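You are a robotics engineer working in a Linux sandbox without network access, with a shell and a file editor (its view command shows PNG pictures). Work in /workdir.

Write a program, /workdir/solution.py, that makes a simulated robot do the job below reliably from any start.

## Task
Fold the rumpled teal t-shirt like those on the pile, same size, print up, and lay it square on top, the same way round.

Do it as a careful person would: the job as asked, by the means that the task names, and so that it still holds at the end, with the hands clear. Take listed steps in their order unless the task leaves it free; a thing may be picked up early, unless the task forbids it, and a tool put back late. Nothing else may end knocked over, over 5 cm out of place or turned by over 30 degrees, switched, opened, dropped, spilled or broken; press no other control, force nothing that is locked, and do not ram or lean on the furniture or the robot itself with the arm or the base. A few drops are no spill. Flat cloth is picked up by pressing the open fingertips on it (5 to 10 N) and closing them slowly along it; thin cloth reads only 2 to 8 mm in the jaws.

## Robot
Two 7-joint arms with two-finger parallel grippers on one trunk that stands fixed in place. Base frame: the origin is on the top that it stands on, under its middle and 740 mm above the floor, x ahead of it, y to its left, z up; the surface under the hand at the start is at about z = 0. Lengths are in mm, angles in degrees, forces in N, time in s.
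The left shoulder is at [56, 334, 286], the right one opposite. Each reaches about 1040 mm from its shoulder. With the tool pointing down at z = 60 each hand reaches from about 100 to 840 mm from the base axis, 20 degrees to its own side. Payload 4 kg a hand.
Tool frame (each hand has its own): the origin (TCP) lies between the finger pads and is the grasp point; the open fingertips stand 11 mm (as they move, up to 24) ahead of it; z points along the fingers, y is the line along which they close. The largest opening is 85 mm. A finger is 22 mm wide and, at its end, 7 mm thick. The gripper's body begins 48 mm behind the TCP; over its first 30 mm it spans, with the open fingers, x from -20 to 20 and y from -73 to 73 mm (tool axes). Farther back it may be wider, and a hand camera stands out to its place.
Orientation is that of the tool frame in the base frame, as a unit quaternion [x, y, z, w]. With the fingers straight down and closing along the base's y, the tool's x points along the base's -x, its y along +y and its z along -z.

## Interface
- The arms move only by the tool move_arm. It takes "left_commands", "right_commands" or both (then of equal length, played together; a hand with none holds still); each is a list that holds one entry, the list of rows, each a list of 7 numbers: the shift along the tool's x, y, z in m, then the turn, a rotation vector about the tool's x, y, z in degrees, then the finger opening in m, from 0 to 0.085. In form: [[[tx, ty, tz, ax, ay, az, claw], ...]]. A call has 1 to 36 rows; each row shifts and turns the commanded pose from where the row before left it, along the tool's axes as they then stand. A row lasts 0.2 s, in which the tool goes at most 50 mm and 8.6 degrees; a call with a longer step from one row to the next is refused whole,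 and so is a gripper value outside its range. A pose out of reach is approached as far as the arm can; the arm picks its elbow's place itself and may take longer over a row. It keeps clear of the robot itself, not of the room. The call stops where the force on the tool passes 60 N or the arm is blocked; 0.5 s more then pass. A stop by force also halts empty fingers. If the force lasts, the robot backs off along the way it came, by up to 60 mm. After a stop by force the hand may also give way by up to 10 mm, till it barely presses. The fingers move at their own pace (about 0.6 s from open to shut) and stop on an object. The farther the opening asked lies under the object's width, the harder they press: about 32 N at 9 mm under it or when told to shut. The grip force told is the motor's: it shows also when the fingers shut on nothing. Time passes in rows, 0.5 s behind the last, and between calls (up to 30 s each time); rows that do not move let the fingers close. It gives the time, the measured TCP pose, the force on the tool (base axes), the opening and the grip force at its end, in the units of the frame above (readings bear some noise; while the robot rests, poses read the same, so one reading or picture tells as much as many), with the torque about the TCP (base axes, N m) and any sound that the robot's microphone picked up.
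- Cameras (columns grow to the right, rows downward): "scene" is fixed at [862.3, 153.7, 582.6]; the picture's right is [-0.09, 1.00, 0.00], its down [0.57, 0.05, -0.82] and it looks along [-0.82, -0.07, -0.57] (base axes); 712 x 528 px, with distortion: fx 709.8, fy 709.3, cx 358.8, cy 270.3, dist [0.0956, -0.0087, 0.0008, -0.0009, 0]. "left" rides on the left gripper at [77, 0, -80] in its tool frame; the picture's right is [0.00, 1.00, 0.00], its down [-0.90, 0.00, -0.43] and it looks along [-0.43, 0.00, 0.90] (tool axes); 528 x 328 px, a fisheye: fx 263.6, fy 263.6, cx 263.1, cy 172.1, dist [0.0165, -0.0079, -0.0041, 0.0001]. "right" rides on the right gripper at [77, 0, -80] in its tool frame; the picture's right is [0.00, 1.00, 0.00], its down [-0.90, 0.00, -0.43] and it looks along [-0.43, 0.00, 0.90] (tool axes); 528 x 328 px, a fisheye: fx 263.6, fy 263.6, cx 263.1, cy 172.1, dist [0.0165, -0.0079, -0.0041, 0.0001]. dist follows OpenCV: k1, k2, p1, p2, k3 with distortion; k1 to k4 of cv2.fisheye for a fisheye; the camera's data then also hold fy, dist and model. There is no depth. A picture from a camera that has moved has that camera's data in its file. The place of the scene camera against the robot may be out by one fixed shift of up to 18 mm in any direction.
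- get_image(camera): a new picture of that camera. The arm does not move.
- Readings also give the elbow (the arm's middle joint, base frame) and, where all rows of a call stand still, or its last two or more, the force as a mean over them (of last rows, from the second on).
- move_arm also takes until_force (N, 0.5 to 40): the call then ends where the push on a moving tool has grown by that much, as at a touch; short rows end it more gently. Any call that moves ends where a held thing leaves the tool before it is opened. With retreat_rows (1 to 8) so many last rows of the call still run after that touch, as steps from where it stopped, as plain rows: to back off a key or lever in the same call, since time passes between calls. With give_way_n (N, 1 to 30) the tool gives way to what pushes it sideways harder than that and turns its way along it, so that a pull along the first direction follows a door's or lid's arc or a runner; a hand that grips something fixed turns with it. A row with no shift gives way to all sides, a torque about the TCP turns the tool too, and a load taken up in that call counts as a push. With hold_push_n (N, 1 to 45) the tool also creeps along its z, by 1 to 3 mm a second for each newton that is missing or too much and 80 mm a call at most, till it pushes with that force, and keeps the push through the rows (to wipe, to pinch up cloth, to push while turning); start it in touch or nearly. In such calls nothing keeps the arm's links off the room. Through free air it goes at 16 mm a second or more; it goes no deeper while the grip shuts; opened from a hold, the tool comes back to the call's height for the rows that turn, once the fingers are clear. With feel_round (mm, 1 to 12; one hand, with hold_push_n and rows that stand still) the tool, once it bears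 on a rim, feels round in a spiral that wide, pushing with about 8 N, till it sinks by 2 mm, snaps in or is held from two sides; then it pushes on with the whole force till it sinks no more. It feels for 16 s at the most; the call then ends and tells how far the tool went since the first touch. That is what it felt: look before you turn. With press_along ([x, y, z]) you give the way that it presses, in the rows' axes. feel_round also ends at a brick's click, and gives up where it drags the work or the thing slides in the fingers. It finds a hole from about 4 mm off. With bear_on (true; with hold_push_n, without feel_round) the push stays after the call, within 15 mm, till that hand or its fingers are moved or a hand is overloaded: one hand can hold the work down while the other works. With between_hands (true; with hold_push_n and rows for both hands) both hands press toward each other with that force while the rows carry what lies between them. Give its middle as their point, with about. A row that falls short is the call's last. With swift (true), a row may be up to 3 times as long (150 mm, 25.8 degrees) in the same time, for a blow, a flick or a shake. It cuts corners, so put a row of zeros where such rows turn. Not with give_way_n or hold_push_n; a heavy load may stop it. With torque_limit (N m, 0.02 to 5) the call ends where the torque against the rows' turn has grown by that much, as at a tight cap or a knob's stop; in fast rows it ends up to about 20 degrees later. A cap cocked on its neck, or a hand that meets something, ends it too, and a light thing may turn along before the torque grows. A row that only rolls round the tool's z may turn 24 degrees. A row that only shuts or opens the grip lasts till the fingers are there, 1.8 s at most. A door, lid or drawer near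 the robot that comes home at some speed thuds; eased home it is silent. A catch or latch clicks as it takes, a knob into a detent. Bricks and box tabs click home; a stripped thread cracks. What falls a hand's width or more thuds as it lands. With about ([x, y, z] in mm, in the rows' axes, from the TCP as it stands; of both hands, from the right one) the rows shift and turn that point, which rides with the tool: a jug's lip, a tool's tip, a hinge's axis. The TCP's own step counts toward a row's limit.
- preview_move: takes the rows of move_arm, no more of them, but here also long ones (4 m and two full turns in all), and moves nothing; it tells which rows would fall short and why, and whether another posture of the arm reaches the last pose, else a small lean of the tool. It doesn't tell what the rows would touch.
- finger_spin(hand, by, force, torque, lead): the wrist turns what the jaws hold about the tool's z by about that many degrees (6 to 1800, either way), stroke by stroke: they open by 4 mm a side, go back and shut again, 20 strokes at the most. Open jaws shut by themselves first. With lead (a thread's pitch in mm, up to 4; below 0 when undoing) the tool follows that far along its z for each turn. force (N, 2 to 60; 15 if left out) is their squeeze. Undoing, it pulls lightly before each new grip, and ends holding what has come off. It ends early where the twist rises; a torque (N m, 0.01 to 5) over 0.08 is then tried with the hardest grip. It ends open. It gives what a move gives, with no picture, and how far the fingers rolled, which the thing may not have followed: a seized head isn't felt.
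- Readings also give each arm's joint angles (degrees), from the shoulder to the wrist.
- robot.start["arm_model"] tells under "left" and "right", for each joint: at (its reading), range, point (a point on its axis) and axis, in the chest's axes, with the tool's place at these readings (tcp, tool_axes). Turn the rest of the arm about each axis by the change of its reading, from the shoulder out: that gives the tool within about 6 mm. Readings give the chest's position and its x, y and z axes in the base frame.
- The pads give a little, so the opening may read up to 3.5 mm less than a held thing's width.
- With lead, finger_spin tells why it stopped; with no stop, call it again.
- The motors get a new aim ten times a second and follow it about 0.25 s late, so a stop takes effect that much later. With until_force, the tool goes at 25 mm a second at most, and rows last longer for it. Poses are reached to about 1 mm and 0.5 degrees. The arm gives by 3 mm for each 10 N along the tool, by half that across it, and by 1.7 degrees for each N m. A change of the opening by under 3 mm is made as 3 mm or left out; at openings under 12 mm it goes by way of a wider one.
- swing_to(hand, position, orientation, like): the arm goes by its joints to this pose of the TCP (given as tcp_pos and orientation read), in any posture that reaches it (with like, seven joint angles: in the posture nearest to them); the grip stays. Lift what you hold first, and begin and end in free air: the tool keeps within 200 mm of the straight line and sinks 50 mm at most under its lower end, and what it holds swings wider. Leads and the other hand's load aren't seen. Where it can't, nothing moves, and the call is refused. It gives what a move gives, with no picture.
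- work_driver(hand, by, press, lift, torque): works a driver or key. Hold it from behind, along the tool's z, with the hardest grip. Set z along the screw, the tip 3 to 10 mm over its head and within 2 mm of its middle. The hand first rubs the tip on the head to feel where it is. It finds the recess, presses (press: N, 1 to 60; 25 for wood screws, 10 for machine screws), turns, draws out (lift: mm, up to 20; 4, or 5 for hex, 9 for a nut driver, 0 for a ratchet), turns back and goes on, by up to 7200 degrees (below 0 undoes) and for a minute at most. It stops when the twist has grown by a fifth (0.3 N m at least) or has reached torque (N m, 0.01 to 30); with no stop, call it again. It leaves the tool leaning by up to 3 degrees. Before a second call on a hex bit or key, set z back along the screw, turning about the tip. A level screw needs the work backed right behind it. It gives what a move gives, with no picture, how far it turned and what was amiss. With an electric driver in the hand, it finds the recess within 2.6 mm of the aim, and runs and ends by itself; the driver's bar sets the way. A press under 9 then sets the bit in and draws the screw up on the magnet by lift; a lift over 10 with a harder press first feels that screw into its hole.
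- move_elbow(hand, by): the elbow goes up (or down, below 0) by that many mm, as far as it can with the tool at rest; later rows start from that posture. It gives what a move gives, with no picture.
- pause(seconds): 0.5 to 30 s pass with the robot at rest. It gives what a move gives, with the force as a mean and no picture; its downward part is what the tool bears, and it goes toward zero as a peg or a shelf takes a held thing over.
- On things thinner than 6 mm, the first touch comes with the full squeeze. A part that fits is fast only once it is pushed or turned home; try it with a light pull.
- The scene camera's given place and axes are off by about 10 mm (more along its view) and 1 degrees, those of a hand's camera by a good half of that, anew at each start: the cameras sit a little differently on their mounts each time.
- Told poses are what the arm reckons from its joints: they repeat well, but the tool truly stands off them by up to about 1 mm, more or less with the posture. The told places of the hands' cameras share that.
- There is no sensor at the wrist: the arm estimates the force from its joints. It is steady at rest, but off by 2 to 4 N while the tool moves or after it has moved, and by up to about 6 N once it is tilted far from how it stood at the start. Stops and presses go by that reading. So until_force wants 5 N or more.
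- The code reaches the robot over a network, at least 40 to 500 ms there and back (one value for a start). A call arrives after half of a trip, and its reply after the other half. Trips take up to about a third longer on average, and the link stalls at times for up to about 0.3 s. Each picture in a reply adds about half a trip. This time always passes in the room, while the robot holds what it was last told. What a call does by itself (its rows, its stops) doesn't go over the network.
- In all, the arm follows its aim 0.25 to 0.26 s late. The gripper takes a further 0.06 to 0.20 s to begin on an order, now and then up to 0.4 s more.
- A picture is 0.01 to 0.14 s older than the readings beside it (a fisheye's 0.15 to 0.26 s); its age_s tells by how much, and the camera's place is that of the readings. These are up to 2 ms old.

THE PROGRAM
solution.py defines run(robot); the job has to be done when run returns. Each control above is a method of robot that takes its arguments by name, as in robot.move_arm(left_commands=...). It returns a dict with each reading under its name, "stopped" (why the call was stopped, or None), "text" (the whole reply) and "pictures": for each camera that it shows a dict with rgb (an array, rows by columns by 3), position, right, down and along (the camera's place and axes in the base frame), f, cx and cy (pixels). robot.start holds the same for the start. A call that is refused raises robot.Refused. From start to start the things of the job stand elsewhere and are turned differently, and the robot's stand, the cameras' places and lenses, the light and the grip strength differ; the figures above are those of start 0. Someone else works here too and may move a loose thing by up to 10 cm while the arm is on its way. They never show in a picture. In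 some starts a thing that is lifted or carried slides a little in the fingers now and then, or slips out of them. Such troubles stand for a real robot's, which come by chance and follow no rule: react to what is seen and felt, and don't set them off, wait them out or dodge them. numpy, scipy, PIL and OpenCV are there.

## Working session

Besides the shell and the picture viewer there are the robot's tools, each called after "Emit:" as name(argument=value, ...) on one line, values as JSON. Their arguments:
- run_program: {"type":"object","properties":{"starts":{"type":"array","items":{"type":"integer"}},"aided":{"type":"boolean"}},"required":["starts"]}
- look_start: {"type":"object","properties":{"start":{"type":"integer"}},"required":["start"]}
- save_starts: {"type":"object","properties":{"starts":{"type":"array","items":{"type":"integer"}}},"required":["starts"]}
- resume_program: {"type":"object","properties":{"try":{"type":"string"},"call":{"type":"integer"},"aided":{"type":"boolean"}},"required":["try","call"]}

Start 0 reads:
time_s: 0.0
left_tcp_pos: [453.3, 300.6, 308.0]
left_orientation: [0.001, 1.0, 0.0, 0.002]
left_force: [0.0, 0.0, 0.0]
left_moment: [0.0, 0.0, 0.0]
left_gripper_width: 85.1
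left_gripper_force: 0.1
left_joint angles: [-44.7, 29.5, -76.3, 90.9, 28.9, 82.4, 146.3]
left_elbow: [196.0, 478.9, 655.0]
right_tcp_pos: [453.3, -78.7, 300.3]
right_orientation: [0.0, 1.0, 0.0, 0.001]
right_force: [0.0, 0.0, 0.0]
right_moment: [0.0, 0.0, 0.0]
right_gripper_width: 85.1
right_gripper_force: 0.0
right_joint angles: [41.4, 22.2, 13.4, 80.2, -5.1, 78.1, 152.1]
right_elbow: [183.9, -228.0, 674.9]
chest position: [-0.2, 0.1, 285.9]
chest axes: [[1.0, 0.0, 0.0], [0.0, 1.0, 0.0], [0.0, 0.0, 1.0]]
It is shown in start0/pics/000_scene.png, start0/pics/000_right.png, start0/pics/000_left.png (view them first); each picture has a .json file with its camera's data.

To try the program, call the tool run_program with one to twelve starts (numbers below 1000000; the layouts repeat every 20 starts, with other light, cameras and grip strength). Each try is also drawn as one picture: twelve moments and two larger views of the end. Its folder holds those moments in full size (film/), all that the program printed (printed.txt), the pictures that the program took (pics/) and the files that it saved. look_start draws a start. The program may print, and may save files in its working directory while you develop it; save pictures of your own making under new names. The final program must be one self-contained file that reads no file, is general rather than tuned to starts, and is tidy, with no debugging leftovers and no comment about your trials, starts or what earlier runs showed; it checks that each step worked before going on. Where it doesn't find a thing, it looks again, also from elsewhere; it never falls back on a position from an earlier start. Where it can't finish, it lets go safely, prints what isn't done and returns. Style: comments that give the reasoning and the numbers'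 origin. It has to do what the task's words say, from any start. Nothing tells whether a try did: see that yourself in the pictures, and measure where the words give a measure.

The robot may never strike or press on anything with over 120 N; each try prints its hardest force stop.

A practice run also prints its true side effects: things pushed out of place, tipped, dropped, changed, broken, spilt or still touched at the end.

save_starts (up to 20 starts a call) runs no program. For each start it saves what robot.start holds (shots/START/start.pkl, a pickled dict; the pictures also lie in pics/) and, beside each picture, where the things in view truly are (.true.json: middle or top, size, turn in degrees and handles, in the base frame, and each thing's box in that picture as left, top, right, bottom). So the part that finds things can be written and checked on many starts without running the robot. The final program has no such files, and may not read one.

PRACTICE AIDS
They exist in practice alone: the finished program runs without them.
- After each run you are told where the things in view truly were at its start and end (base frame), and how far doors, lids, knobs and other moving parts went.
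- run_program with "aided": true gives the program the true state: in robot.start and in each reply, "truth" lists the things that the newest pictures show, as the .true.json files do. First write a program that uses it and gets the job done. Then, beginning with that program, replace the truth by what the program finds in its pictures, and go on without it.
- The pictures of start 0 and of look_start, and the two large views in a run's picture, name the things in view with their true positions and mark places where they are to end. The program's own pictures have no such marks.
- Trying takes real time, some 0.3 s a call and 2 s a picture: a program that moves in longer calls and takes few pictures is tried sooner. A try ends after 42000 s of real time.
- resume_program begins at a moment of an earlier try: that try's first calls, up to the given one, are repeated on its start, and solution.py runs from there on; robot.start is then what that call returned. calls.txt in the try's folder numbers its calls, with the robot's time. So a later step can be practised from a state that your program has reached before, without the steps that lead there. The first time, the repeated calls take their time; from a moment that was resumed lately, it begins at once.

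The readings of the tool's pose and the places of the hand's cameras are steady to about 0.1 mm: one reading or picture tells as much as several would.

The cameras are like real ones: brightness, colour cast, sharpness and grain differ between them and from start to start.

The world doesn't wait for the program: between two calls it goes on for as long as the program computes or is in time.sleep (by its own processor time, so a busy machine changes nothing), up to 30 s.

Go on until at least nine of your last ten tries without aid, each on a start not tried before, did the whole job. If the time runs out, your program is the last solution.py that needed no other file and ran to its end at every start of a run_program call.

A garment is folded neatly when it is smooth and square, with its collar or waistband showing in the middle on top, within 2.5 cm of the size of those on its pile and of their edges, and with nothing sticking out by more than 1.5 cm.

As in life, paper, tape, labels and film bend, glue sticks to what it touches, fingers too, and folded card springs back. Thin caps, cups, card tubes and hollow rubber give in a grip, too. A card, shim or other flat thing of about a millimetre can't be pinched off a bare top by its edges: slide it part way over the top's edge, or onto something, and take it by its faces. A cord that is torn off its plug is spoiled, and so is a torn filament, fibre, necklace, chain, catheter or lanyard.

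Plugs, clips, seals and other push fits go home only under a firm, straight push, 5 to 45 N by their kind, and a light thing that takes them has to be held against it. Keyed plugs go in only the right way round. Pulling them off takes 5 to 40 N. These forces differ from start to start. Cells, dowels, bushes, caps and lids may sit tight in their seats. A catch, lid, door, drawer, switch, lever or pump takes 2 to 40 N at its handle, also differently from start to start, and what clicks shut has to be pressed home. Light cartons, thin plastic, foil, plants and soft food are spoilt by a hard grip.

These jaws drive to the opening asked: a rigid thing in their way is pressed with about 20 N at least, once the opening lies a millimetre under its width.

```bash
cd /workdir; ls -laR . | head -50; cat start0/pics/*.json; nproc; free -g; python3 -V; python3 -c "import cv2, scipy, numpy; print(cv2.__version__, scipy.__version__, numpy.__version__)"; pip list 2>/dev/null
```

```text
.:
total 16
drwxr-xr-x  4 agent agent 4096 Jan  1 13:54 .
drwxr-xr-x 22 root  root  4096 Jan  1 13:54 ..
drwxr-xr-x  2 agent agent 4096 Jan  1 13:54 pics
drwxr-xr-x  3 agent agent 4096 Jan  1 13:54 start0

./pics:
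total 8
drwxr-xr-x 2 agent agent 4096 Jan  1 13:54 .
drwxr-xr-x 4 agent agent 4096 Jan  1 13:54 ..

./start0:
total 12
drwxr-xr-x 3 agent agent 4096 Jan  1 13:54 .
drwxr-xr-x 4 agent agent 4096 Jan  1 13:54 ..
drwxr-xr-x 2 agent agent 4096 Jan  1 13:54 pics

./start0/pics:
total 964
drwxr-xr-x 2 agent agent   4096 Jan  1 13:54 .
drwxr-xr-x 3 agent agent   4096 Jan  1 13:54 ..
-rw-r--r-- 1 agent agent    269 Jan  1  1970 000_left.json
-rw-r--r-- 1 agent agent 234994 Jan  1  1970 000_left.png
-rw-r--r-- 1 agent agent    267 Jan  1  1970 000_right.json
-rw-r--r-- 1 agent agent 230490 Jan  1  1970 000_right.png
-rw-r--r-- 1 agent agent    273 Jan  1  1970 000_scene.json
-rw-r--r-- 1 agent agent 493330 Jan  1  1970 000_scene.png
{"position": [375.6, 301.9, 387.7], "right": [0.0014, 1.0, 0.0008], "down": [0.9012, -0.0016, 0.4334], "along": [0.4334, 0.0002, -0.9012], "f": 263.6, "cx": 263.1, "cy": 172.1, "fy": 263.6, "dist": [0.0165, -0.0079, -0.0041, 0.0001], "model": "fisheye", "age_s": 0.237}{"position": [376.7, -78.6, 381.1], "right": [-0.0008, 1.0, 0.0002], "down": [0.902, 0.0006, 0.4318], "along": [0.4318, 0.0005, -0.902], "f": 263.6, "cx": 263.1, "cy": 172.1, "fy": 263.6, "dist": [0.0165, -0.0079, -0.0041, 0.0001], "model": "fisheye", "age_s": 0.245}{"position": [862.3, 153.7, 582.6], "right": [-0.0893, 0.996, 0.0], "down": [0.5681, 0.0509, -0.8214], "along": [-0.8181, -0.0733, -0.5704], "f": 709.8, "cx": 358.8, "cy": 270.3, "fy": 709.3, "dist": [0.0956, -0.0087, 0.0008, -0.0009, 0], "model": "radial", "age_s": 0.097}2
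               total        used        free      shared  buff/cache   available
Mem:               3           0           3           0           0           3
Swap:              0           0           0
Python 3.13.15
4.12.0 1.16.1 2.3.5
```

View /workdir/start0/pics/000_scene.png

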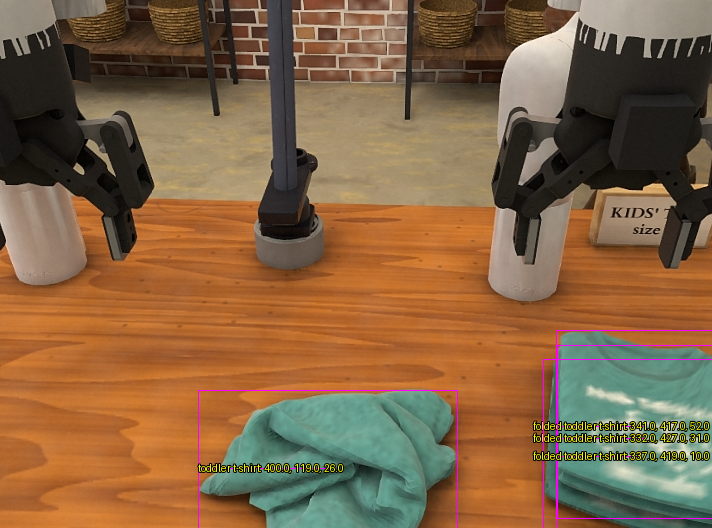

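View /workdir/start0/pics/000_left.png

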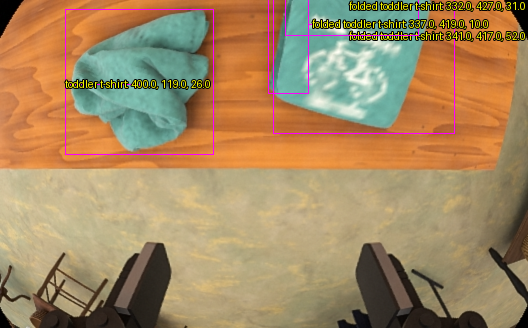

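View /workdir/start0/pics/000_right.png

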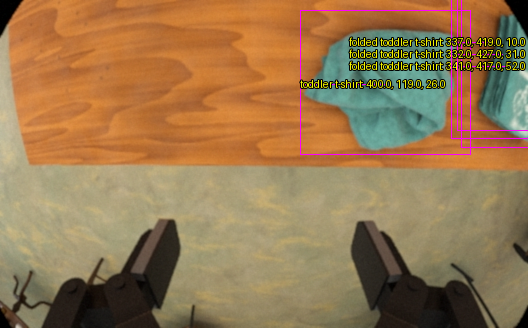

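Emit:
save_starts(starts=[0,1,2,3,4,5,6,7,8,9,10,11,12,13,14,15,16,17,18,19])

```text
shots/0: start.pkl, pics/000_scene.true.json, pics/000_right.true.json, pics/000_left.true.json
shots/1: start.pkl, pics/000_scene.true.json, pics/000_right.true.json, pics/000_left.true.json
shots/2: start.pkl, pics/000_scene.true.json, pics/000_right.true.json, pics/000_left.true.json
shots/3: start.pkl, pics/000_scene.true.json, pics/000_right.true.json, pics/000_left.true.json
shots/4: start.pkl, pics/000_scene.true.json, pics/000_right.true.json, pics/000_left.true.json
shots/5: start.pkl, pics/000_scene.true.json, pics/000_right.true.json, pics/000_left.true.json
shots/6: start.pkl, pics/000_scene.true.json, pics/000_right.true.json, pics/000_left.true.json
shots/7: start.pkl, pics/000_scene.true.json, pics/000_right.true.json, pics/000_left.true.json
shots/8: start.pkl, pics/000_scene.true.json, pics/000_right.true.json, pics/000_left.true.json
shots/9: start.pkl, pics/000_scene.true.json, pics/000_right.true.json, pics/000_left.true.json
shots/10: start.pkl, pics/000_scene.true.json, pics/000_right.true.json, pics/000_left.true.json
shots/11: start.pkl, pics/000_scene.true.json, pics/000_right.true.json, pics/000_left.true.json
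shots/12: start.pkl, pics/000_scene.true.json, pics/000_right.true.json, pics/000_left.true.json
shots/13: start.pkl, pics/000_scene.true.json, pics/000_right.true.json, pics/000_left.true.json
shots/14: start.pkl, pics/000_scene.true.json, pics/000_right.true.json, pics/000_left.true.json
shots/15: start.pkl, pics/000_scene.true.json, pics/000_right.true.json, pics/000_left.true.json
shots/16: start.pkl, pics/000_scene.true.json, pics/000_right.true.json, pics/000_left.true.json
shots/17: start.pkl, pics/000_scene.true.json, pics/000_right.true.json, pics/000_left.true.json
shots/18: start.pkl, pics/000_scene.true.json, pics/000_right.true.json, pics/000_left.true.json
shots/19: start.pkl, pics/000_scene.true.json, pics/000_right.true.json, pics/000_left.true.json
```

Emit:
look_start(start=1)

```text
time_s: 0.0
left_tcp_pos: [477.9, 381.5, 275.6]
left_orientation: [0.0, 1.0, 0.0, 0.0]
left_force: [0.0, 0.0, 0.0]
left_moment: [0.0, 0.0, 0.0]
left_gripper_width: 85.2
left_gripper_force: 0.2
left_joint angles: [35.7, 25.0, 63.1, 93.4, -22.9, 75.8, -149.1]
left_elbow: [214.1, 230.1, 665.1]
right_tcp_pos: [449.9, -96.1, 297.0]
right_orientation: [0.001, 1.0, 0.001, 0.001]
right_force: [0.0, 0.0, 0.0]
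right_moment: [0.0, 0.0, 0.0]
right_gripper_width: 85.2
right_gripper_force: 0.0
right_joint angles: [11.3, 23.4, -29.4, 82.1, 11.4, 77.4, 138.8]
right_elbow: [221.9, -303.8, 673.0]
chest position: [0.1, 0.1, 285.8]
chest axes: [[1.0, 0.0004, 0.0], [-0.0004, 1.0, 0.0], [0.0, 0.0, 1.0]]
pictures: runs/002_start1/pics/000_scene.png, runs/002_start1/pics/000_right.png, runs/002_start1/pics/000_left.png
```

```bash
cd /workdir; cat shots/0/pics/000_left.true.json; echo; python3 -c "
import pickle
s=pickle.load(open('shots/0/start.pkl','rb'))
for k,v in s.items():
    if k=='pictures':
        for c,p in v.items(): print(c,{a:(b if a!='rgb' else b.shape) for a,b in p.items()})
    else: print(k,repr(v))
"
python3 -c "
import json,glob
for i in range(20):
    seen={}
    for c in ['scene','left','right']:
        for t in json.load(open(f'shots/{i}/pics/000_{c}.true.json')):
            d={k:v for k,v in t.items() if k!='box'}
            seen[json.dumps(d)]=1
    print(i)
    for k in seen: print('   ',k)
" | head -150
```

```text
{"time_s": 0.0, "things": [{"name": "toddler t-shirt", "centre": [400.0, 119.0, 26.0], "corners": [[468.0, 193.0, 31.0], [307.0, 216.0, 7.0], [359.0, 12.0, 8.0], [509.0, 76.0, 5.0]], "top_z": 73.0, "own_corners": [[383.0, 126.0, 1.0], [413.0, 67.0, 1.0], [432.0, 29.0, 5.0], [339.0, 196.0, 1.0]], "lies_open": 0.24, "neck": [393.0, 4.0, 1.0], "box": [65, 9, 213, 154]}, {"name": "folded toddler t-shirt", "centre": [341.0, 417.0, 52.0], "size": [189.0, 229.0, 21.0], "yaw": 77.0, "tilt": 0, "foot_top_z": [42.0, 62.0], "box": [273, -60, 454, 133]}, {"name": "folded toddler t-shirt", "centre": [332.0, 427.0, 31.0], "size": [189.0, 229.0, 21.0], "yaw": 78.0, "tilt": 0, "foot_top_z": [18.0, 43.0], "box": [285, -47, 418, 35]}, {"name": "folded toddler t-shirt",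 "centre": [337.0, 419.0, 10.0], "size": [189.0, 229.0, 21.0], "yaw": 76.0, "tilt": 0, "foot_top_z": [-2.0, 22.0], "box": [268, -42, 308, 93]}]}
stopped None
text 'time_s: 0.0\nleft_tcp_pos: [453.3, 300.6, 308.0]\nleft_orientation: [0.001, 1.0, 0.0, 0.002]\nleft_force: [0.0, 0.0, 0.0]\nleft_moment: [0.0, 0.0, 0.0]\nleft_gripper_width: 85.1\nleft_gripper_force: 0.1\nleft_joint angles: [-44.7, 29.5, -76.3, 90.9, 28.9, 82.4, 146.3]\nleft_elbow: [196.0, 478.9, 655.0]\nright_tcp_pos: [453.3, -78.7, 300.3]\nright_orientation: [0.0, 1.0, 0.0, 0.001]\nright_force: [0.0, 0.0, 0.0]\nright_moment: [0.0, 0.0, 0.0]\nright_gripper_width: 85.1\nright_gripper_force: 0.0\nright_joint angles: [41.4, 22.2, 13.4, 80.2, -5.1, 78.1, 152.1]\nright_elbow: [183.9, -228.0, 674.9]\nchest position: [-0.2, 0.1, 285.9]\nchest axes: [[1.0, 0.0, 0.0], [0.0, 1.0, 0.0], [0.0, 0.0, 1.0]]'
time_s 0.0
left_tcp_pos [453.3, 300.6, 308.0]
left_orientation [0.001, 1.0, 0.0, 0.002]
left_force [0.0, 0.0, 0.0]
left_moment [0.0, 0.0, 0.0]
left_gripper_width 85.1
left_gripper_force 0.1
left_joint angles [-44.7, 29.5, -76.3, 90.9, 28.9, 82.4, 146.3]
left_elbow [196.0, 478.9, 655.0]
right_tcp_pos [453.3, -78.7, 300.3]
right_orientation [0.0, 1.0, 0.0, 0.001]
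right_force [0.0, 0.0, 0.0]
right_moment [0.0, 0.0, 0.0]
right_gripper_width 85.1
right_gripper_force 0.0
right_joint angles [41.4, 22.2, 13.4, 80.2, -5.1, 78.1, 152.1]
right_elbow [183.9, -228.0, 674.9]
chest position [-0.2, 0.1, 285.9]
chest axes [[1.0, 0.0, 0.0], [0.0, 1.0, 0.0], [0.0, 0.0, 1.0]]
scene {'position': array([862.3, 153.7, 582.6]), 'right': array([-0.0893,  0.996 ,  0.    ]), 'down': array([ 0.5681,  0.0509, -0.8214]), 'along': array([-0.8181, -0.0733, -0.5704]), 'f': 709.8, 'cx': 358.8, 'cy': 270.3, 'fy': 709.3, 'dist': array([ 0.0956, -0.0087,  0.0008, -0.0009,  0.    ]), 'model': 'radial', 'age_s': 0.097, 'rgb': (528, 712, 3)}
right {'position': array([376.7, -78.6, 381.1]), 'right': array([-8.e-04,  1.e+00,  2.e-04]), 'down': array([9.020e-01, 6.000e-04, 4.318e-01]), 'along': array([ 4.318e-01,  5.000e-04, -9.020e-01]), 'f': 263.6, 'cx': 263.1, 'cy': 172.1, 'fy': 263.6, 'dist': array([ 0.0165, -0.0079, -0.0041,  0.0001]), 'model': 'fisheye', 'age_s': 0.245, 'rgb': (328, 528, 3)}
left {'position': array([375.6, 301.9, 387.7]), 'right': array([1.4e-03, 1.0e+00, 8.0e-04]), 'down': array([ 0.9012, -0.0016,  0.4334]), 'along': array([ 4.334e-01,  2.000e-04, -9.012e-01]), 'f': 263.6, 'cx': 263.1, 'cy': 172.1, 'fy': 263.6, 'dist': array([ 0.0165, -0.0079, -0.0041,  0.0001]), 'model': 'fisheye', 'age_s': 0.237, 'rgb': (328, 528, 3)}
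arm_model {'left': {'at': [-44.66, 29.48, -76.32, 90.86, 28.95, 82.4, 146.34], 'range': [[-175.0, 175.0], [-126.0, 126.0], [-175.0, 175.0], [2.0, 145.0], [-175.0, 175.0], [-117.0, 117.0], [-175.0, 175.0]], 'point': [[60.0, 330.0, -128.3], [56.2, 333.8, 0.0], [125.4, 411.1, 183.2], [196.2, 479.0, 369.4], [365.2, 359.2, 345.4], [452.4, 300.6, 331.7], [452.9, 300.5, 164.3]], 'axis': [[0.0, 0.0, -1.0], [-0.7029, 0.7113, 0.0], [0.35, 0.3459, 0.8706], [0.4355, 0.7627, -0.4781], [0.824, -0.5516, -0.1294], [0.5565, 0.8309, 0.0021], [0.0035, 0.0001, -1.0]], 'slides': [False, False, False, False, False, False, False], 'tcp': [453.4, 300.5, 22.2], 'tool_axes': [[-1.0, 0.0026, -0.0035], [0.0026, 1.0, 0.0001], [0.0035, 0.0001, -1.0]]}, 'right': {'at': [41.39, 22.19, 13.44, 80.23, -5.06, 78.09, 152.09], 'range': [[-175.0, 175.0], [-126.0, 126.0], [-175.0, 175.0], [2.0, 145.0], [-175.0, 175.0], [-117.0, 117.0], [-175.0, 175.0]], 'point': [[60.0, -330.0, -128.3], [63.6, -334.0, 0.0], [127.4, -286.3, 194.8], [183.9, -228.2, 389.1], [361.2, -127.3, 345.8], [452.8, -78.6, 324.0], [453.0, -78.6, 156.6]], 'axis': [[0.0, 0.0, 1.0], [-0.6612, 0.7502, 0.0], [-0.2834, -0.2498, -0.9259], [-0.4817, 0.8719, -0.0878], [-0.8653, -0.4574, 0.205], [-0.4676, 0.8839, -0.0015], [-0.0019, 0.0007, 1.0]], 'slides': [False, False, False, False, False, False, False], 'tcp': [453.3, -78.7, 14.5], 'tool_axes': [[-1.0, 0.0005, -0.0019], [0.0005, 1.0, -0.0006], [0.0019, -0.0007, -1.0]]}}Traceback (most recent call last):
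  File "<string>", line 7, in <module>
    d={k:v for k,v in t.items() if k!='box'}
                      ^^^^^^^
AttributeError: 'str' object has no attribute 'items'
```

```bash
cd /workdir; mkdir -p tmp; python3 -c "
import cv2,numpy as np
for part in range(2):
    rows=[]
    for r in range(4):
        row=[]
        for c in range(3):
            i=part*10+r*3+c
            if r*3+c>=10: im=np.zeros((396,534,3),np.uint8)
            else:
                im=cv2.resize(cv2.imread(f'shots/{i}/pics/000_scene.png'),(534,396),interpolation=cv2.INTER_AREA)
                cv2.putText(im,str(i),(5,25),0,0.9,(0,0,255),2)
            row.append(im)
        rows.append(np.hstack(row))
    cv2.imwrite(f'tmp/sc{part}.png',np.vstack(rows))
"
```

```text
(no output)
```

View /workdir/tmp/sc0.png

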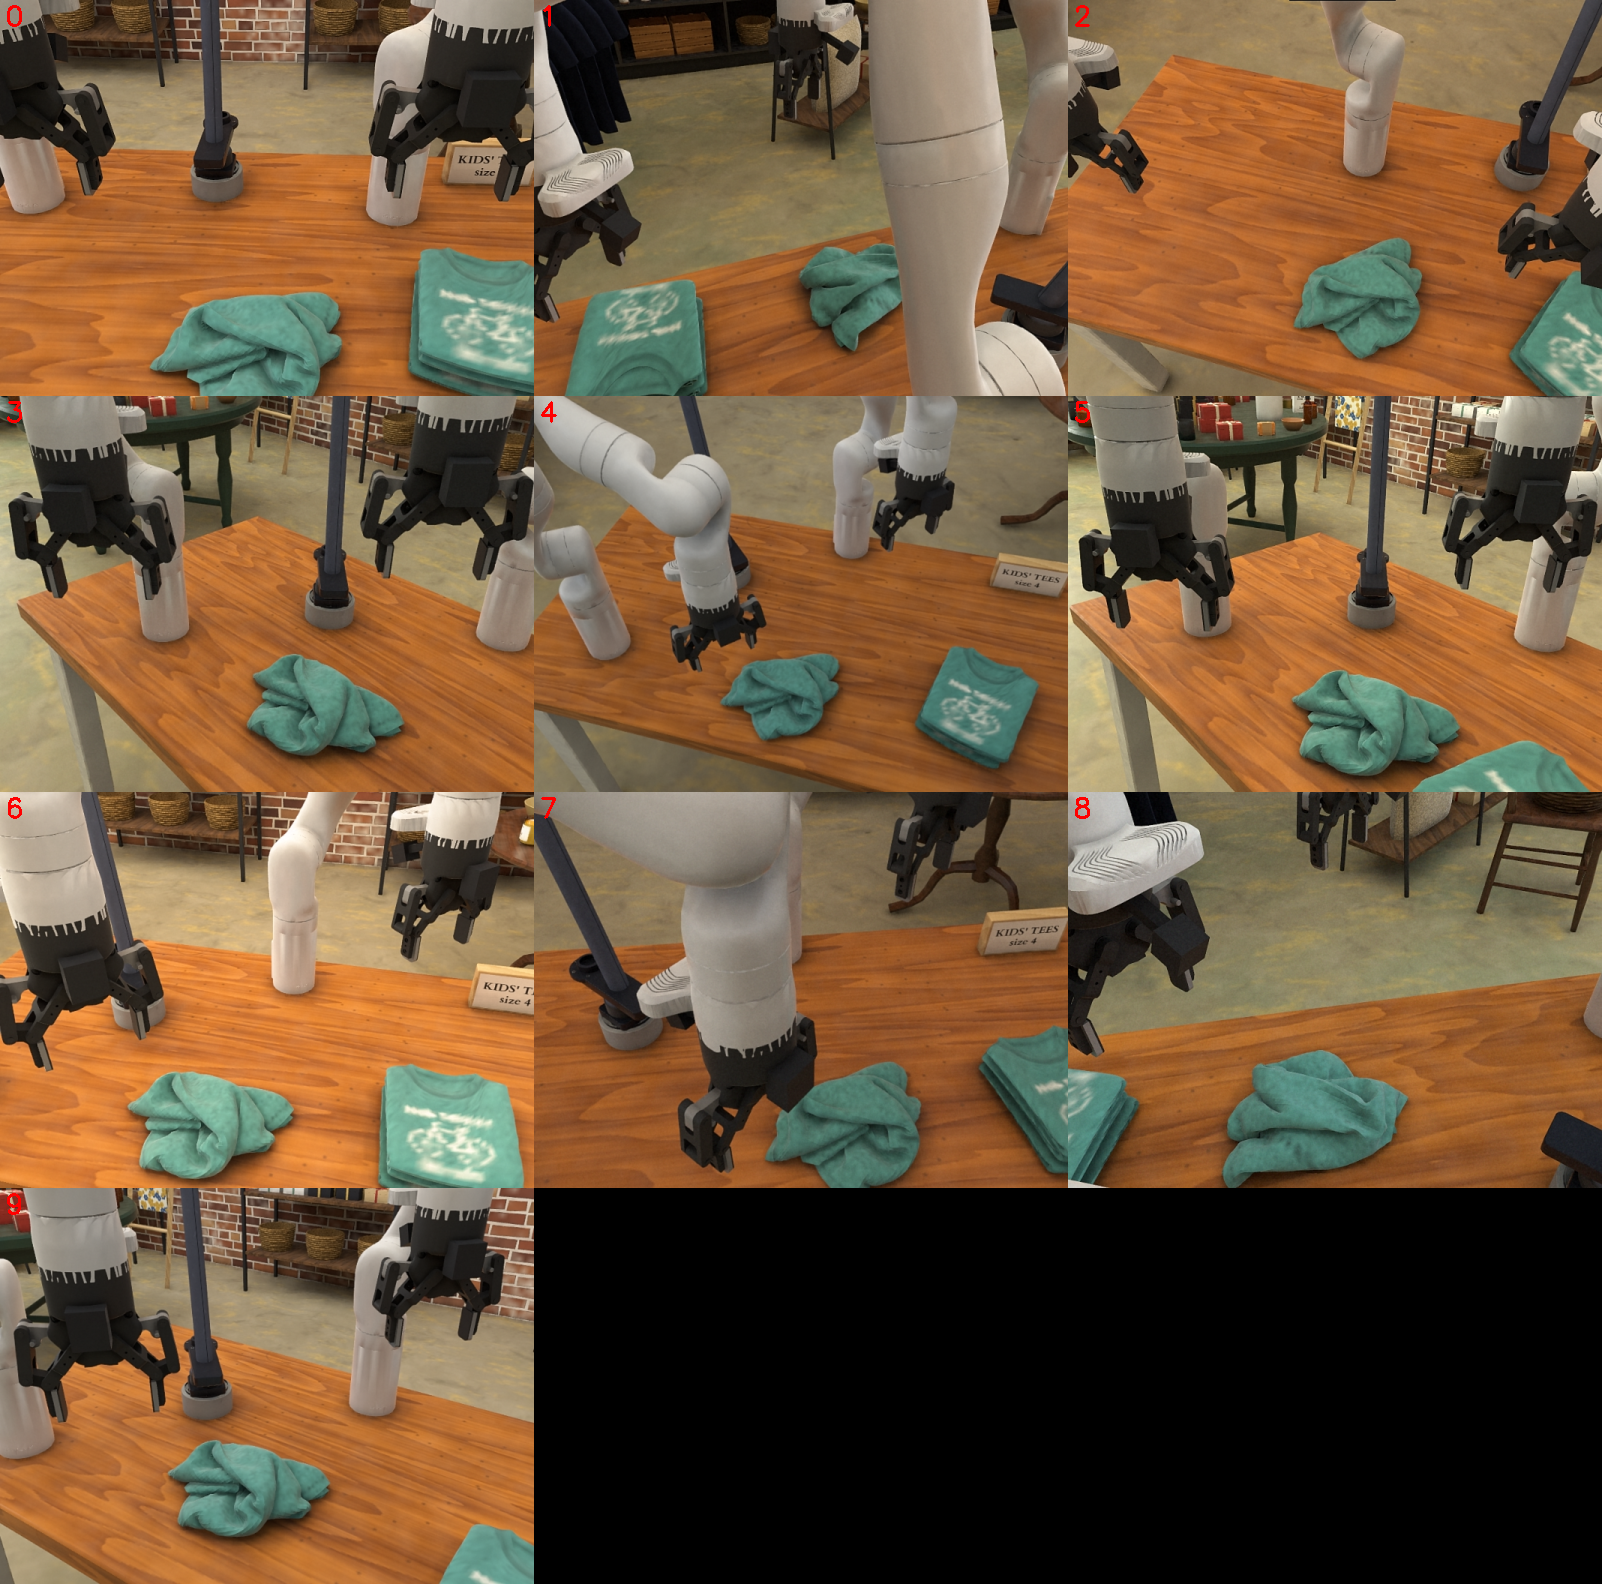

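View /workdir/tmp/sc1.png

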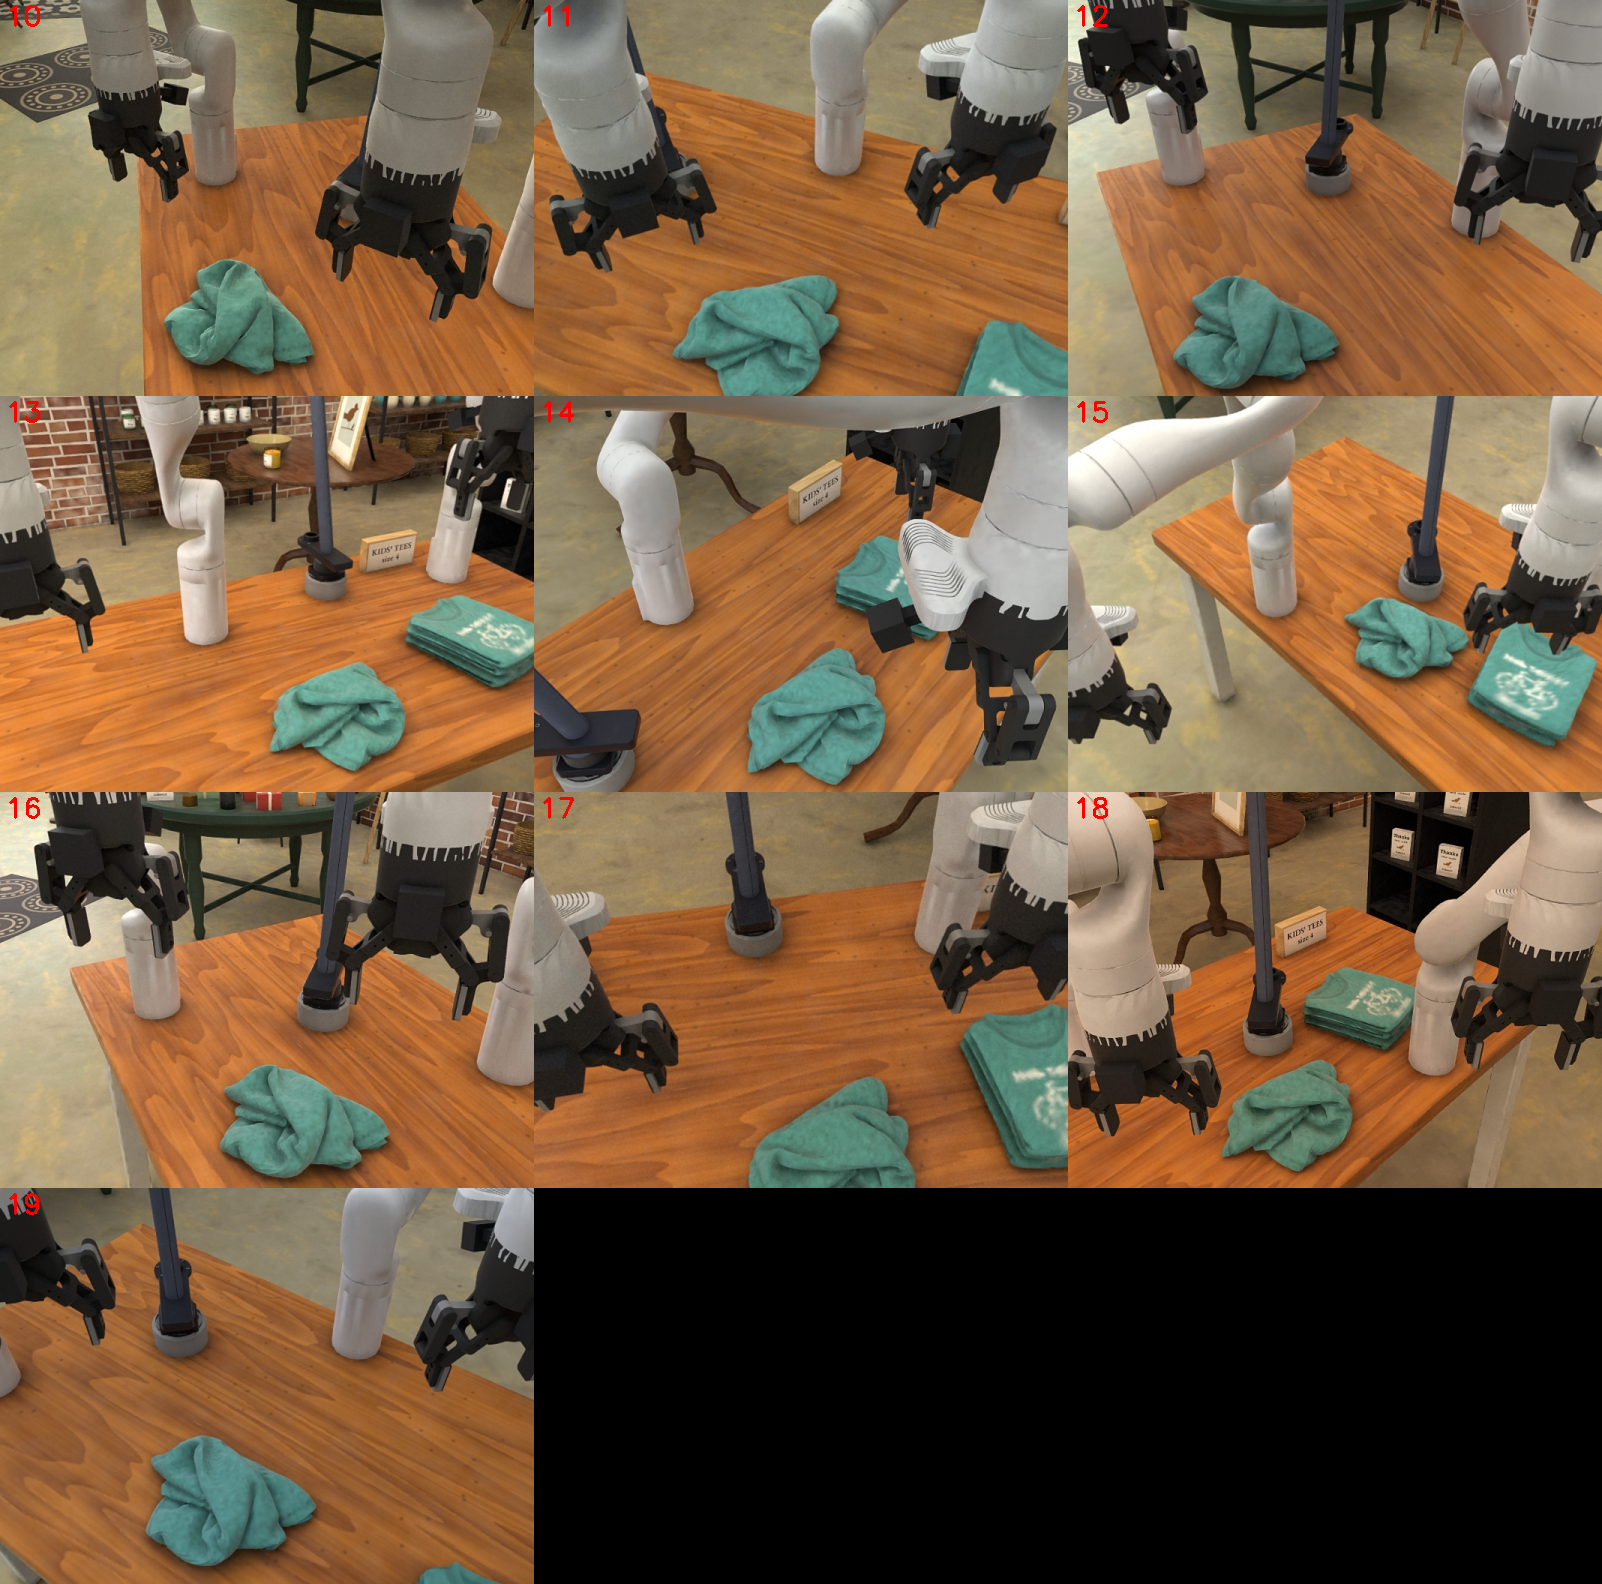

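```bash
cd /workdir; python3 -c "
import json,glob,pickle
for i in range(20):
    seen={}
    for c in ['scene','left','right']:
        for t in json.load(open(f'shots/{i}/pics/000_{c}.true.json'))['things']:
            d={k:v for k,v in t.items() if k!='box'}
            seen[json.dumps(d)]=1
    s=pickle.load(open(f'shots/{i}/start.pkl','rb'))
    print(i, s['left_tcp_pos'], s['right_tcp_pos'], s['pictures']['scene']['position'], s['pictures']['scene']['f'],s['pictures']['left']['f'],s['pictures']['left']['rgb'].shape, s['arm_model']['left']['point'][0])
    for k in seen: print('   ',k.replace('.0','').replace('\"',''))
" | head -150
```

```text
0 [453.3, 300.6, 308.0] [453.3, -78.7, 300.3] [862.3 153.7 582.6] 709.8 263.6 (328, 528, 3) [60.0, 330.0, -128.3]
    {name: toddler t-shirt, centre: [400, 119, 26], corners: [[468, 193, 31], [307, 216, 7], [359, 12, 8], [509, 76, 5]], top_z: 73, own_corners: [[383, 126, 1], [413, 67, 1], [432, 29, 5], [339, 196, 1]], lies_open: 0.24, neck: [393, 4, 1]}
    {name: folded toddler t-shirt, centre: [341, 417, 52], size: [189, 229, 21], yaw: 77, tilt: 0, foot_top_z: [42, 62]}
    {name: folded toddler t-shirt, centre: [332, 427, 31], size: [189, 229, 21], yaw: 78, tilt: 0, foot_top_z: [18, 43]}
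    {name: folded toddler t-shirt, centre: [337, 419, 10], size: [189, 229, 21], yaw: 76, tilt: 0, foot_top_z: [-2, 22]}
1 [477.9, 381.5, 275.6] [449.9, -96.1, 297.0] [ 90.2 617.9 660.8] 664.4 263.6 (328, 528, 3) [60.0, 330.0, -128.3]
    {name: toddler t-shirt, centre: [292, 15, 26], corners: [[384, 56, 31], [246, 141, 7], [212, -67, 8], [375, -67, 5]], top_z: 73, own_corners: [[279, 29, 1], [283, -38, 1], [287, -80, 5], [267, 110, 1]], lies_open: 0.24, neck: [240, -88, 1]}
    {name: folded toddler t-shirt, centre: [536, 292, 52], size: [189, 229, 21], yaw: 37, tilt: 0, foot_top_z: [42, 62]}
    {name: folded toddler t-shirt, centre: [535, 305, 31], size: [189, 229, 21], yaw: 38, tilt: 0, foot_top_z: [18, 43]}
    {name: folded toddler t-shirt, centre: [536, 298, 10], size: [189, 229, 21], yaw: 36, tilt: 0, foot_top_z: [-2, 22]}
    {name: size sign, centre: [332, 686, 45], size: [160, 30, 90], yaw: 45, tilt: 0, foot_top_z: [0, 90]}
2 [457.1, -41.7, 365.2] [441.2, -609.4, 310.9] [ 746.9 -209.8  832.3] 632.7 263.6 (328, 528, 3) [60.0, 330.0, -128.3]
    {name: toddler t-shirt, centre: [371, -247, 26], corners: [[394, -150, 31], [242, -206, 7], [386, -361, 8], [487, -233, 5]], top_z: 73, own_corners: [[352, -249, 1], [407, -287, 1], [442, -310, 5], [280, -209, 1]], lies_open: 0.24, neck: [420, -352, 1]}
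    {name: folded toddler t-shirt, centre: [364, 133, 52], size: [189, 229, 21], yaw: 62, tilt: 0, foot_top_z: [42, 62]}
    {name: folded toddler t-shirt, centre: [358, 135, 31], size: [189, 229, 21], yaw: 63, tilt: 0, foot_top_z: [18, 43]}
    {name: folded toddler t-shirt, centre: [361, 128, 10], size: [189, 229, 21], yaw: 60, tilt: 0, foot_top_z: [-2, 22]}
3 [456.4, 54.5, 364.2] [468.6, -275.9, 340.4] [938.8 -80.6 622.9] 709.8 263.6 (328, 528, 3) [60.0, 330.0, -128.3]
    {name: toddler t-shirt, centre: [290, -35, 26], corners: [[390, -43, 31], [310, 98, 7], [180, -69, 8], [323, -147, 5]], top_z: 73, own_corners: [[286, -17, 1], [257, -77, 1], [240, -116, 5], [313, 61, 1]], lies_open: 0.23, neck: [195, -100, 1]}
    {name: folded toddler t-shirt, centre: [600, 193, 52], size: [189, 229, 21], yaw: 43, tilt: 0, foot_top_z: [42, 62]}
    {name: folded toddler t-shirt, centre: [594, 203, 31], size: [189, 229, 21], yaw: 45, tilt: 0, foot_top_z: [18, 43]}
    {name: folded toddler t-shirt, centre: [596, 196, 10], size: [189, 229, 21], yaw: 42, tilt: 0, foot_top_z: [-2, 22]}
4 [411.1, 204.3, 360.2] [428.7, -166.4, 286.0] [ 955.5 -286.3  996. ] 709.8 263.6 (328, 528, 3) [60.0, 330.0, -128.3]
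    {name: toddler t-shirt, centre: [385, -39, 26], corners: [[482, -13, 31], [360, 94, 7], [292, -106, 8], [453, -134, 5]], top_z: 73, own_corners: [[375, -23, 1], [367, -89, 1], [363, -131, 5], [376, 60, 1]], lies_open: 0.24, neck: [316, -131, 1]}
    {name: folded toddler t-shirt, centre: [607, 280, 52], size: [189, 229, 21], yaw: 29, tilt: 0, foot_top_z: [42, 62]}
    {name: folded toddler t-shirt, centre: [607, 292, 31], size: [189, 229, 21], yaw: 30, tilt: 0, foot_top_z: [18, 43]}
    {name: folded toddler t-shirt, centre: [604, 282, 10], size: [189, 229, 21], yaw: 28, tilt: 0, foot_top_z: [-2, 22]}
5 [442.0, 126.7, 308.6] [487.3, -242.5, 268.0] [993.8 -39.9 567.5] 709.8 263.6 (328, 528, 3) [60.0, 330.0, -128.3]
    {name: toddler t-shirt, centre: [349, -6, 26], corners: [[449, 9, 31], [339, 128, 7], [250, -63, 8], [407, -108, 5]], top_z: 73, own_corners: [[341, 11, 1], [327, -54, 1], [318, -95, 5], [351, 93, 1]], lies_open: 0.24, neck: [271, -90, 1]}
    {name: folded toddler t-shirt, centre: [531, 169, 52], size: [189, 229, 21], yaw: 27, tilt: 0, foot_top_z: [42, 62]}
    {name: folded toddler t-shirt, centre: [531, 180, 31], size: [189, 229, 21], yaw: 28, tilt: 0, foot_top_z: [18, 43]}
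    {name: folded toddler t-shirt, centre: [528, 170, 10], size: [189, 229, 21], yaw: 26, tilt: 0, foot_top_z: [-2, 22]}
6 [455.8, 295.8, 296.5] [433.6, -153.6, 300.7] [ 890.5 -212.6  651.3] 709.8 263.6 (328, 528, 3) [60.0, 330.0, -128.3]
    {name: toddler t-shirt, centre: [340, -6, 26], corners: [[380, 123, 7], [227, -22, 8], [356, -122, 5], [438, -29, 31]], top_z: 73, own_corners: [[339, 13, 1], [301, -42, 1], [278, -77, 5], [378, 86, 1]], lies_open: 0.24, neck: [237, -55, 1]}
    {name: folded toddler t-shirt, centre: [545, 284, 52], size: [189, 229, 21], yaw: 46, tilt: 0, foot_top_z: [42, 62]}
    {name: folded toddler t-shirt, centre: [536, 293, 31], size: [189, 229, 21], yaw: 48, tilt: 0, foot_top_z: [18, 43]}
    {name: folded toddler t-shirt, centre: [540, 285, 10], size: [189, 229, 21], yaw: 45, tilt: 0, foot_top_z: [-2, 22]}
    {name: size sign, centre: [367, 651, 45], size: [160, 30, 90], yaw: 45, tilt: 0, foot_top_z: [0, 90]}
7 [396.3, 232.7, 357.7] [441.0, -129.5, 280.5] [ 652.3 -320.3  726. ] 709.8 263.6 (328, 528, 3) [60.0, 330.0, -128.3]
    {name: toddler t-shirt, centre: [423, 83, 26], corners: [[523, 96, 31], [415, 217, 7], [323, 28, 8], [479, -20, 5]], top_z: 73, own_corners: [[415, 100, 1], [399, 35, 1], [390, -6, 5], [427, 182, 1]], lies_open: 0.24, neck: [344, 0, 1]}
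    {name: folded toddler t-shirt, centre: [646, 324, 52], size: [189, 229, 21], yaw: 55, tilt: 0, foot_top_z: [42, 62]}
    {name: folded toddler t-shirt, centre: [634, 329, 31], size: [189, 229, 21], yaw: 56, tilt: 0, foot_top_z: [18, 43]}
    {name: folded toddler t-shirt, centre: [635, 321, 10], size: [189, 229, 21], yaw: 53, tilt: 0, foot_top_z: [-2, 22]}
8 [385.2, 251.3, 315.1] [443.8, -121.8, 288.0] [ 66.4 427.1 648.2] 709.8 263.6 (328, 528, 3) [60.0, 330.0, -128.3]
    {name: toddler t-shirt, centre: [344, 97, 26], corners: [[445, 90, 31], [364, 231, 7], [235, 63, 8], [378, -15, 5]], top_z: 73, own_corners: [[340, 116, 1], [311, 55, 1], [294, 17, 5], [368, 193, 1]], lies_open: 0.24, neck: [250, 32, 1]}
    {name: folded toddler t-shirt, centre: [590, 339, 52], size: [189, 229, 21], yaw: 26, tilt: 0, foot_top_z: [42, 62]}
    {name: folded toddler t-shirt, centre: [590, 350, 31], size: [189, 229, 21], yaw: 27, tilt: 0, foot_top_z: [18, 43]}
    {name: folded toddler t-shirt, centre: [586, 340, 10], size: [189, 229, 21], yaw: 24, tilt: 0, foot_top_z: [-2, 22]}
9 [387.4, 246.6, 301.9] [440.5, -131.8, 278.7] [934.4 -66.  574.1] 709.8 263.6 (328, 528, 3) [60.0, 330.0, -128.3]
    {name: toddler t-shirt, centre: [284, 31, 26], corners: [[385, 33, 31], [291, 165, 7], [178, -13, 8], [328, -78, 5]], top_z: 73, own_corners: [[278, 49, 1], [255, -14, 1], [242, -54, 5], [298, 129, 1]], lies_open: 0.24, neck: [196, -43, 1]}
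    {name: folded toddler t-shirt, centre: [590, 300, 52], size: [189, 229, 21], yaw: 39, tilt: 0, foot_top_z: [42, 62]}
    {name: folded toddler t-shirt, centre: [587, 311, 31], size: [189, 229, 21], yaw: 40, tilt: 0, foot_top_z: [18, 43]}
    {name: folded toddler t-shirt, centre: [589, 304, 10], size: [189, 229, 21], yaw: 38, tilt: 0, foot_top_z: [-2, 22]}
10 [494.1, 225.2, 311.9] [434.8, -151.3, 256.9] [844.1 310.5 669.2] 709.8 263.6 (328, 528, 3) [60.0, 330.0, -128.3]
    {name: toddler t-shirt, centre: [394, -32, 26], corners: [[493, -16, 31], [382, 102, 7], [295, -90, 8], [452, -133, 5]], top_z: 73, own_corners: [[385, -15, 1], [371, -80, 1], [363, -122, 5], [394, 67, 1]], lies_open: 0.24, neck: [317, -117, 1]}
    {name: folded toddler t-shirt, centre: [631, 258, 52], size: [189, 229, 21], yaw: 71, tilt: 0, foot_top_z: [42, 62]}
    {name: folded toddler t-shirt, centre: [625, 266, 31], size: [189, 229, 21], yaw: 72, tilt: 0, foot_top_z: [18, 43]}
    {name: folded toddler t-shirt, centre: [629, 259, 10], size: [189, 229, 21], yaw: 70, tilt: 0, foot_top_z: [-2, 22]}
11 [465.4, 280.7, 316.2] [373.7, -44.0, 294.2] [748.  -12.8 746.2] 709.8 263.6 (328, 528, 3) [60.0, 330.0, -128.3]
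    {name: toddler t-shirt, centre: [370, 72, 26], corners: [[461, 115, 31], [321, 197, 7], [291, -12, 8], [454, -9, 5]], top_z: 73, own_corners: [[357, 85, 1], [362, 19, 1], [366, -23, 5], [343, 166, 1]], lies_open: 0.24, neck: [320, -32, 1]}
    {name: folded toddler t-shirt, centre: [618, 352, 52], size: [189, 229, 21], yaw: 37, tilt: 0, foot_top_z: [42, 62]}
    {name: folded toddler t-shirt, centre: [618, 365, 31], size: [189, 229, 21], yaw: 38, tilt: 0, foot_top_z: [18, 43]}
    {name: folded toddler t-shirt, centre: [619, 358, 10], size: [189, 229, 21], yaw: 35, tilt: 0, foot_top_z: [-2, 22]}
12 [514.5, 376.5, 312.3] [453.5, -76.6, 355.2] [956.3 322.5 648.3] 709.8 263.6 (328, 528, 3) [60.0, 330.0, -128.3]
    {name: toddler t-shirt, centre: [465, 27, 26], corners: [[563, 51, 31], [442, 160, 7], [372, -39, 8], [532, -69, 5]], top_z: 73, own_corners: [[455, 43, 1], [447, -23, 1], [442, -65, 5], [458, 126, 1]], lies_open: 0.24, neck: [395, -64, 1]}
    {name: folded toddler t-shirt, centre: [661, 357, 52], size: [189, 229, 21], yaw: 45, tilt: 0, foot_top_z: [42, 62]}
    {name: folded toddler t-shirt, centre: [652, 366, 31], size: [189, 229, 21], yaw: 47, tilt: 0, foot_top_z: [18, 43]}
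    {name: folded toddler t-shirt, centre: [656, 358, 10], size: [189, 229, 21], yaw: 44, tilt: 0, foot_top_z: [-2, 22]}
    {name: size sign, centre: [474, 686, 45], size: [160, 30, 90], yaw: 45, tilt: 0, foot_top_z: [0, 90]}
13 [458.6, -38.7, 363.1] [418.1, -625.9, 271.2] [ 933.5 -586.1  599.3] 665.3 263.6 (328, 528, 3) [60.0, 330.0, -128.3]
    {name: toddler t-shirt, centre: [401, -206, 26], corners: [[474, -137, 31], [316, -102, 7], [352, -310, 8], [506, -257, 5]], top_z: 73, own_corners: [[384, -197, 1], [410, -259, 1], [427, -298, 5], [346, -124, 1]], lies_open: 0.24, neck: [385, -320, 1]}
    {name: folded toddler t-shirt, centre: [334, 139, 52], size: [189, 229, 21], yaw: 105, tilt: 0, foot_top_z: [42, 62]}
    {name: folded toddler t-shirt, centre: [323, 136, 31], size: [189, 229, 21], yaw: 106, tilt: 0, foot_top_z: [18, 43]}
    {name: folded toddler t-shirt, centre: [330, 131, 10], size: [189, 229, 21], yaw: 103, tilt: 0, foot_top_z: [-2, 22]}
14 [475.0, 263.6, 266.0] [430.1, -161.7, 356.6] [ 266.8 -415.1  747.3] 709.8 263.6 (328, 528, 3) [60.0, 330.0, -128.3]
    {name: toddler t-shirt, centre: [329, 67, 26], corners: [[377, 192, 7], [215, 57, 8], [337, -50, 5], [425, 38, 31]], top_z: 73, own_corners: [[329, 85, 1], [288, 33, 1], [263, -1, 5], [373, 155, 1]], lies_open: 0.24, neck: [222, 23, 1]}
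    {name: folded toddler t-shirt, centre: [506, 341, 52], size: [189, 229, 21], yaw: 55, tilt: 0, foot_top_z: [42, 62]}
    {name: folded toddler t-shirt, centre: [494, 346, 31], size: [189, 229, 21], yaw: 56, tilt: 0, foot_top_z: [18, 43]}
    {name: folded toddler t-shirt, centre: [495, 338, 10], size: [189, 229, 21], yaw: 53, tilt: 0, foot_top_z: [-2, 22]}
15 [458.7, 33.3, 365.0] [540.4, -467.7, 270.8] [ 864.2 -211.4  881.7] 709.8 263.6 (328, 528, 3) [60.0, 330.0, -128.3]
    {name: toddler t-shirt, centre: [168, -49, 26], corners: [[268, -36, 31], [159, 85, 7], [68, -105, 8], [224, -152, 5]], top_z: 73, own_corners: [[160, -32, 1], [144, -97, 1], [135, -138, 5], [171, 50, 1]], lies_open: 0.24, neck: [89, -133, 1]}
    {name: folded toddler t-shirt, centre: [273, 188, 52], size: [189, 229, 21], yaw: 58, tilt: 0, foot_top_z: [42, 62]}
    {name: folded toddler t-shirt, centre: [262, 193, 31], size: [189, 229, 21], yaw: 59, tilt: 0, foot_top_z: [18, 43]}
    {name: folded toddler t-shirt, centre: [263, 184, 10], size: [189, 229, 21], yaw: 56, tilt: 0, foot_top_z: [-2, 22]}
16 [434.1, 152.9, 328.5] [439.1, -136.2, 350.1] [884.3 152.5 595.4] 709.8 263.6 (328, 528, 3) [60.0, 330.0, -128.3]
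    {name: toddler t-shirt, centre: [306, 25, 26], corners: [[403, 51, 31], [280, 157, 7], [214, -43, 8], [374, -70, 6]], top_z: 73, own_corners: [[295, 41, 1], [289, -26, 1], [285, -68, 5], [296, 123, 1]], lies_open: 0.24, neck: [238, -68, 1]}
    {name: folded toddler t-shirt, centre: [502, 334, 52], size: [189, 229, 21], yaw: 58, tilt: 0, foot_top_z: [42, 62]}
    {name: folded toddler t-shirt, centre: [490, 339, 31], size: [189, 229, 21], yaw: 59, tilt: 0, foot_top_z: [18, 43]}
    {name: folded toddler t-shirt, centre: [492, 330, 10], size: [189, 229, 21], yaw: 56, tilt: 0, foot_top_z: [-2, 22]}
17 [404.8, 218.0, 296.4] [430.1, -161.0, 279.7] [699.2 -23.8 724.1] 709.8 263.6 (328, 528, 3) [60.0, 330.0, -128.3]
    {name: toddler t-shirt, centre: [436, 61, 26], corners: [[487, 148, 31], [325, 137, 7], [417, -52, 8], [551, 41, 5]], top_z: 73, own_corners: [[417, 65, 1], [459, 13, 1], [486, -20, 5], [360, 124, 1]], lies_open: 0.24, neck: [452, -53, 1]}
    {name: folded toddler t-shirt, centre: [377, 374, 52], size: [189, 229, 21], yaw: 90, tilt: 0, foot_top_z: [42, 62]}
    {name: folded toddler t-shirt, centre: [365, 376, 31], size: [189, 229, 21], yaw: 91, tilt: 0, foot_top_z: [18, 43]}
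    {name: folded toddler t-shirt, centre: [373, 372, 10], size: [189, 229, 21], yaw: 88, tilt: 0, foot_top_z: [-2, 22]}
18 [430.4, 331.8, 330.1] [455.9, -59.5, 256.4] [886.5 135.8 715.7] 709.8 263.6 (328, 528, 3) [60.0, 330.0, -128.3]
    {name: toddler t-shirt, centre: [210, 70, 26], corners: [[85, 120, 7], [217, -44, 8], [326, 77, 5], [240, 166, 31]], top_z: 73, own_corners: [[191, 70, 1], [243, 29, 1], [276, 3, 5], [122, 116, 1]], lies_open: 0.24, neck: [251, -37, 1]}
19 [450.9, 303.2, 333.6] [359.7, -109.7, 355.5] [790.7  31.4 749.3] 709.8 263.6 (328, 528, 3) [60.0, 330.0, -128.3]
    {name: toddler t-shirt, centre: [367, 44, 26], corners: [[467, 31, 31], [394, 176, 7], [256, 16, 8], [394, -70, 5]], top_z: 73, own_corners: [[364, 62, 1], [332, 3, 1], [312, -34, 5], [396, 138, 1]], lies_open: 0.23, neck: [269, -16, 1]}
    {name: folded toddler t-shirt, centre: [643, 330, 52], size: [189, 229, 21], yaw: 66, tilt: 0, foot_top_z: [42, 62]}
    {name: folded toddler t-shirt, centre: [636, 337, 31], size: [189, 229, 21], yaw: 67, tilt: 0, foot_top_z: [18, 43]}
    {name: folded toddler t-shirt, centre: [638, 329, 10], size: [189, 229, 21], yaw: 64, tilt: 0, foot_top_z: [-2, 22]}
```

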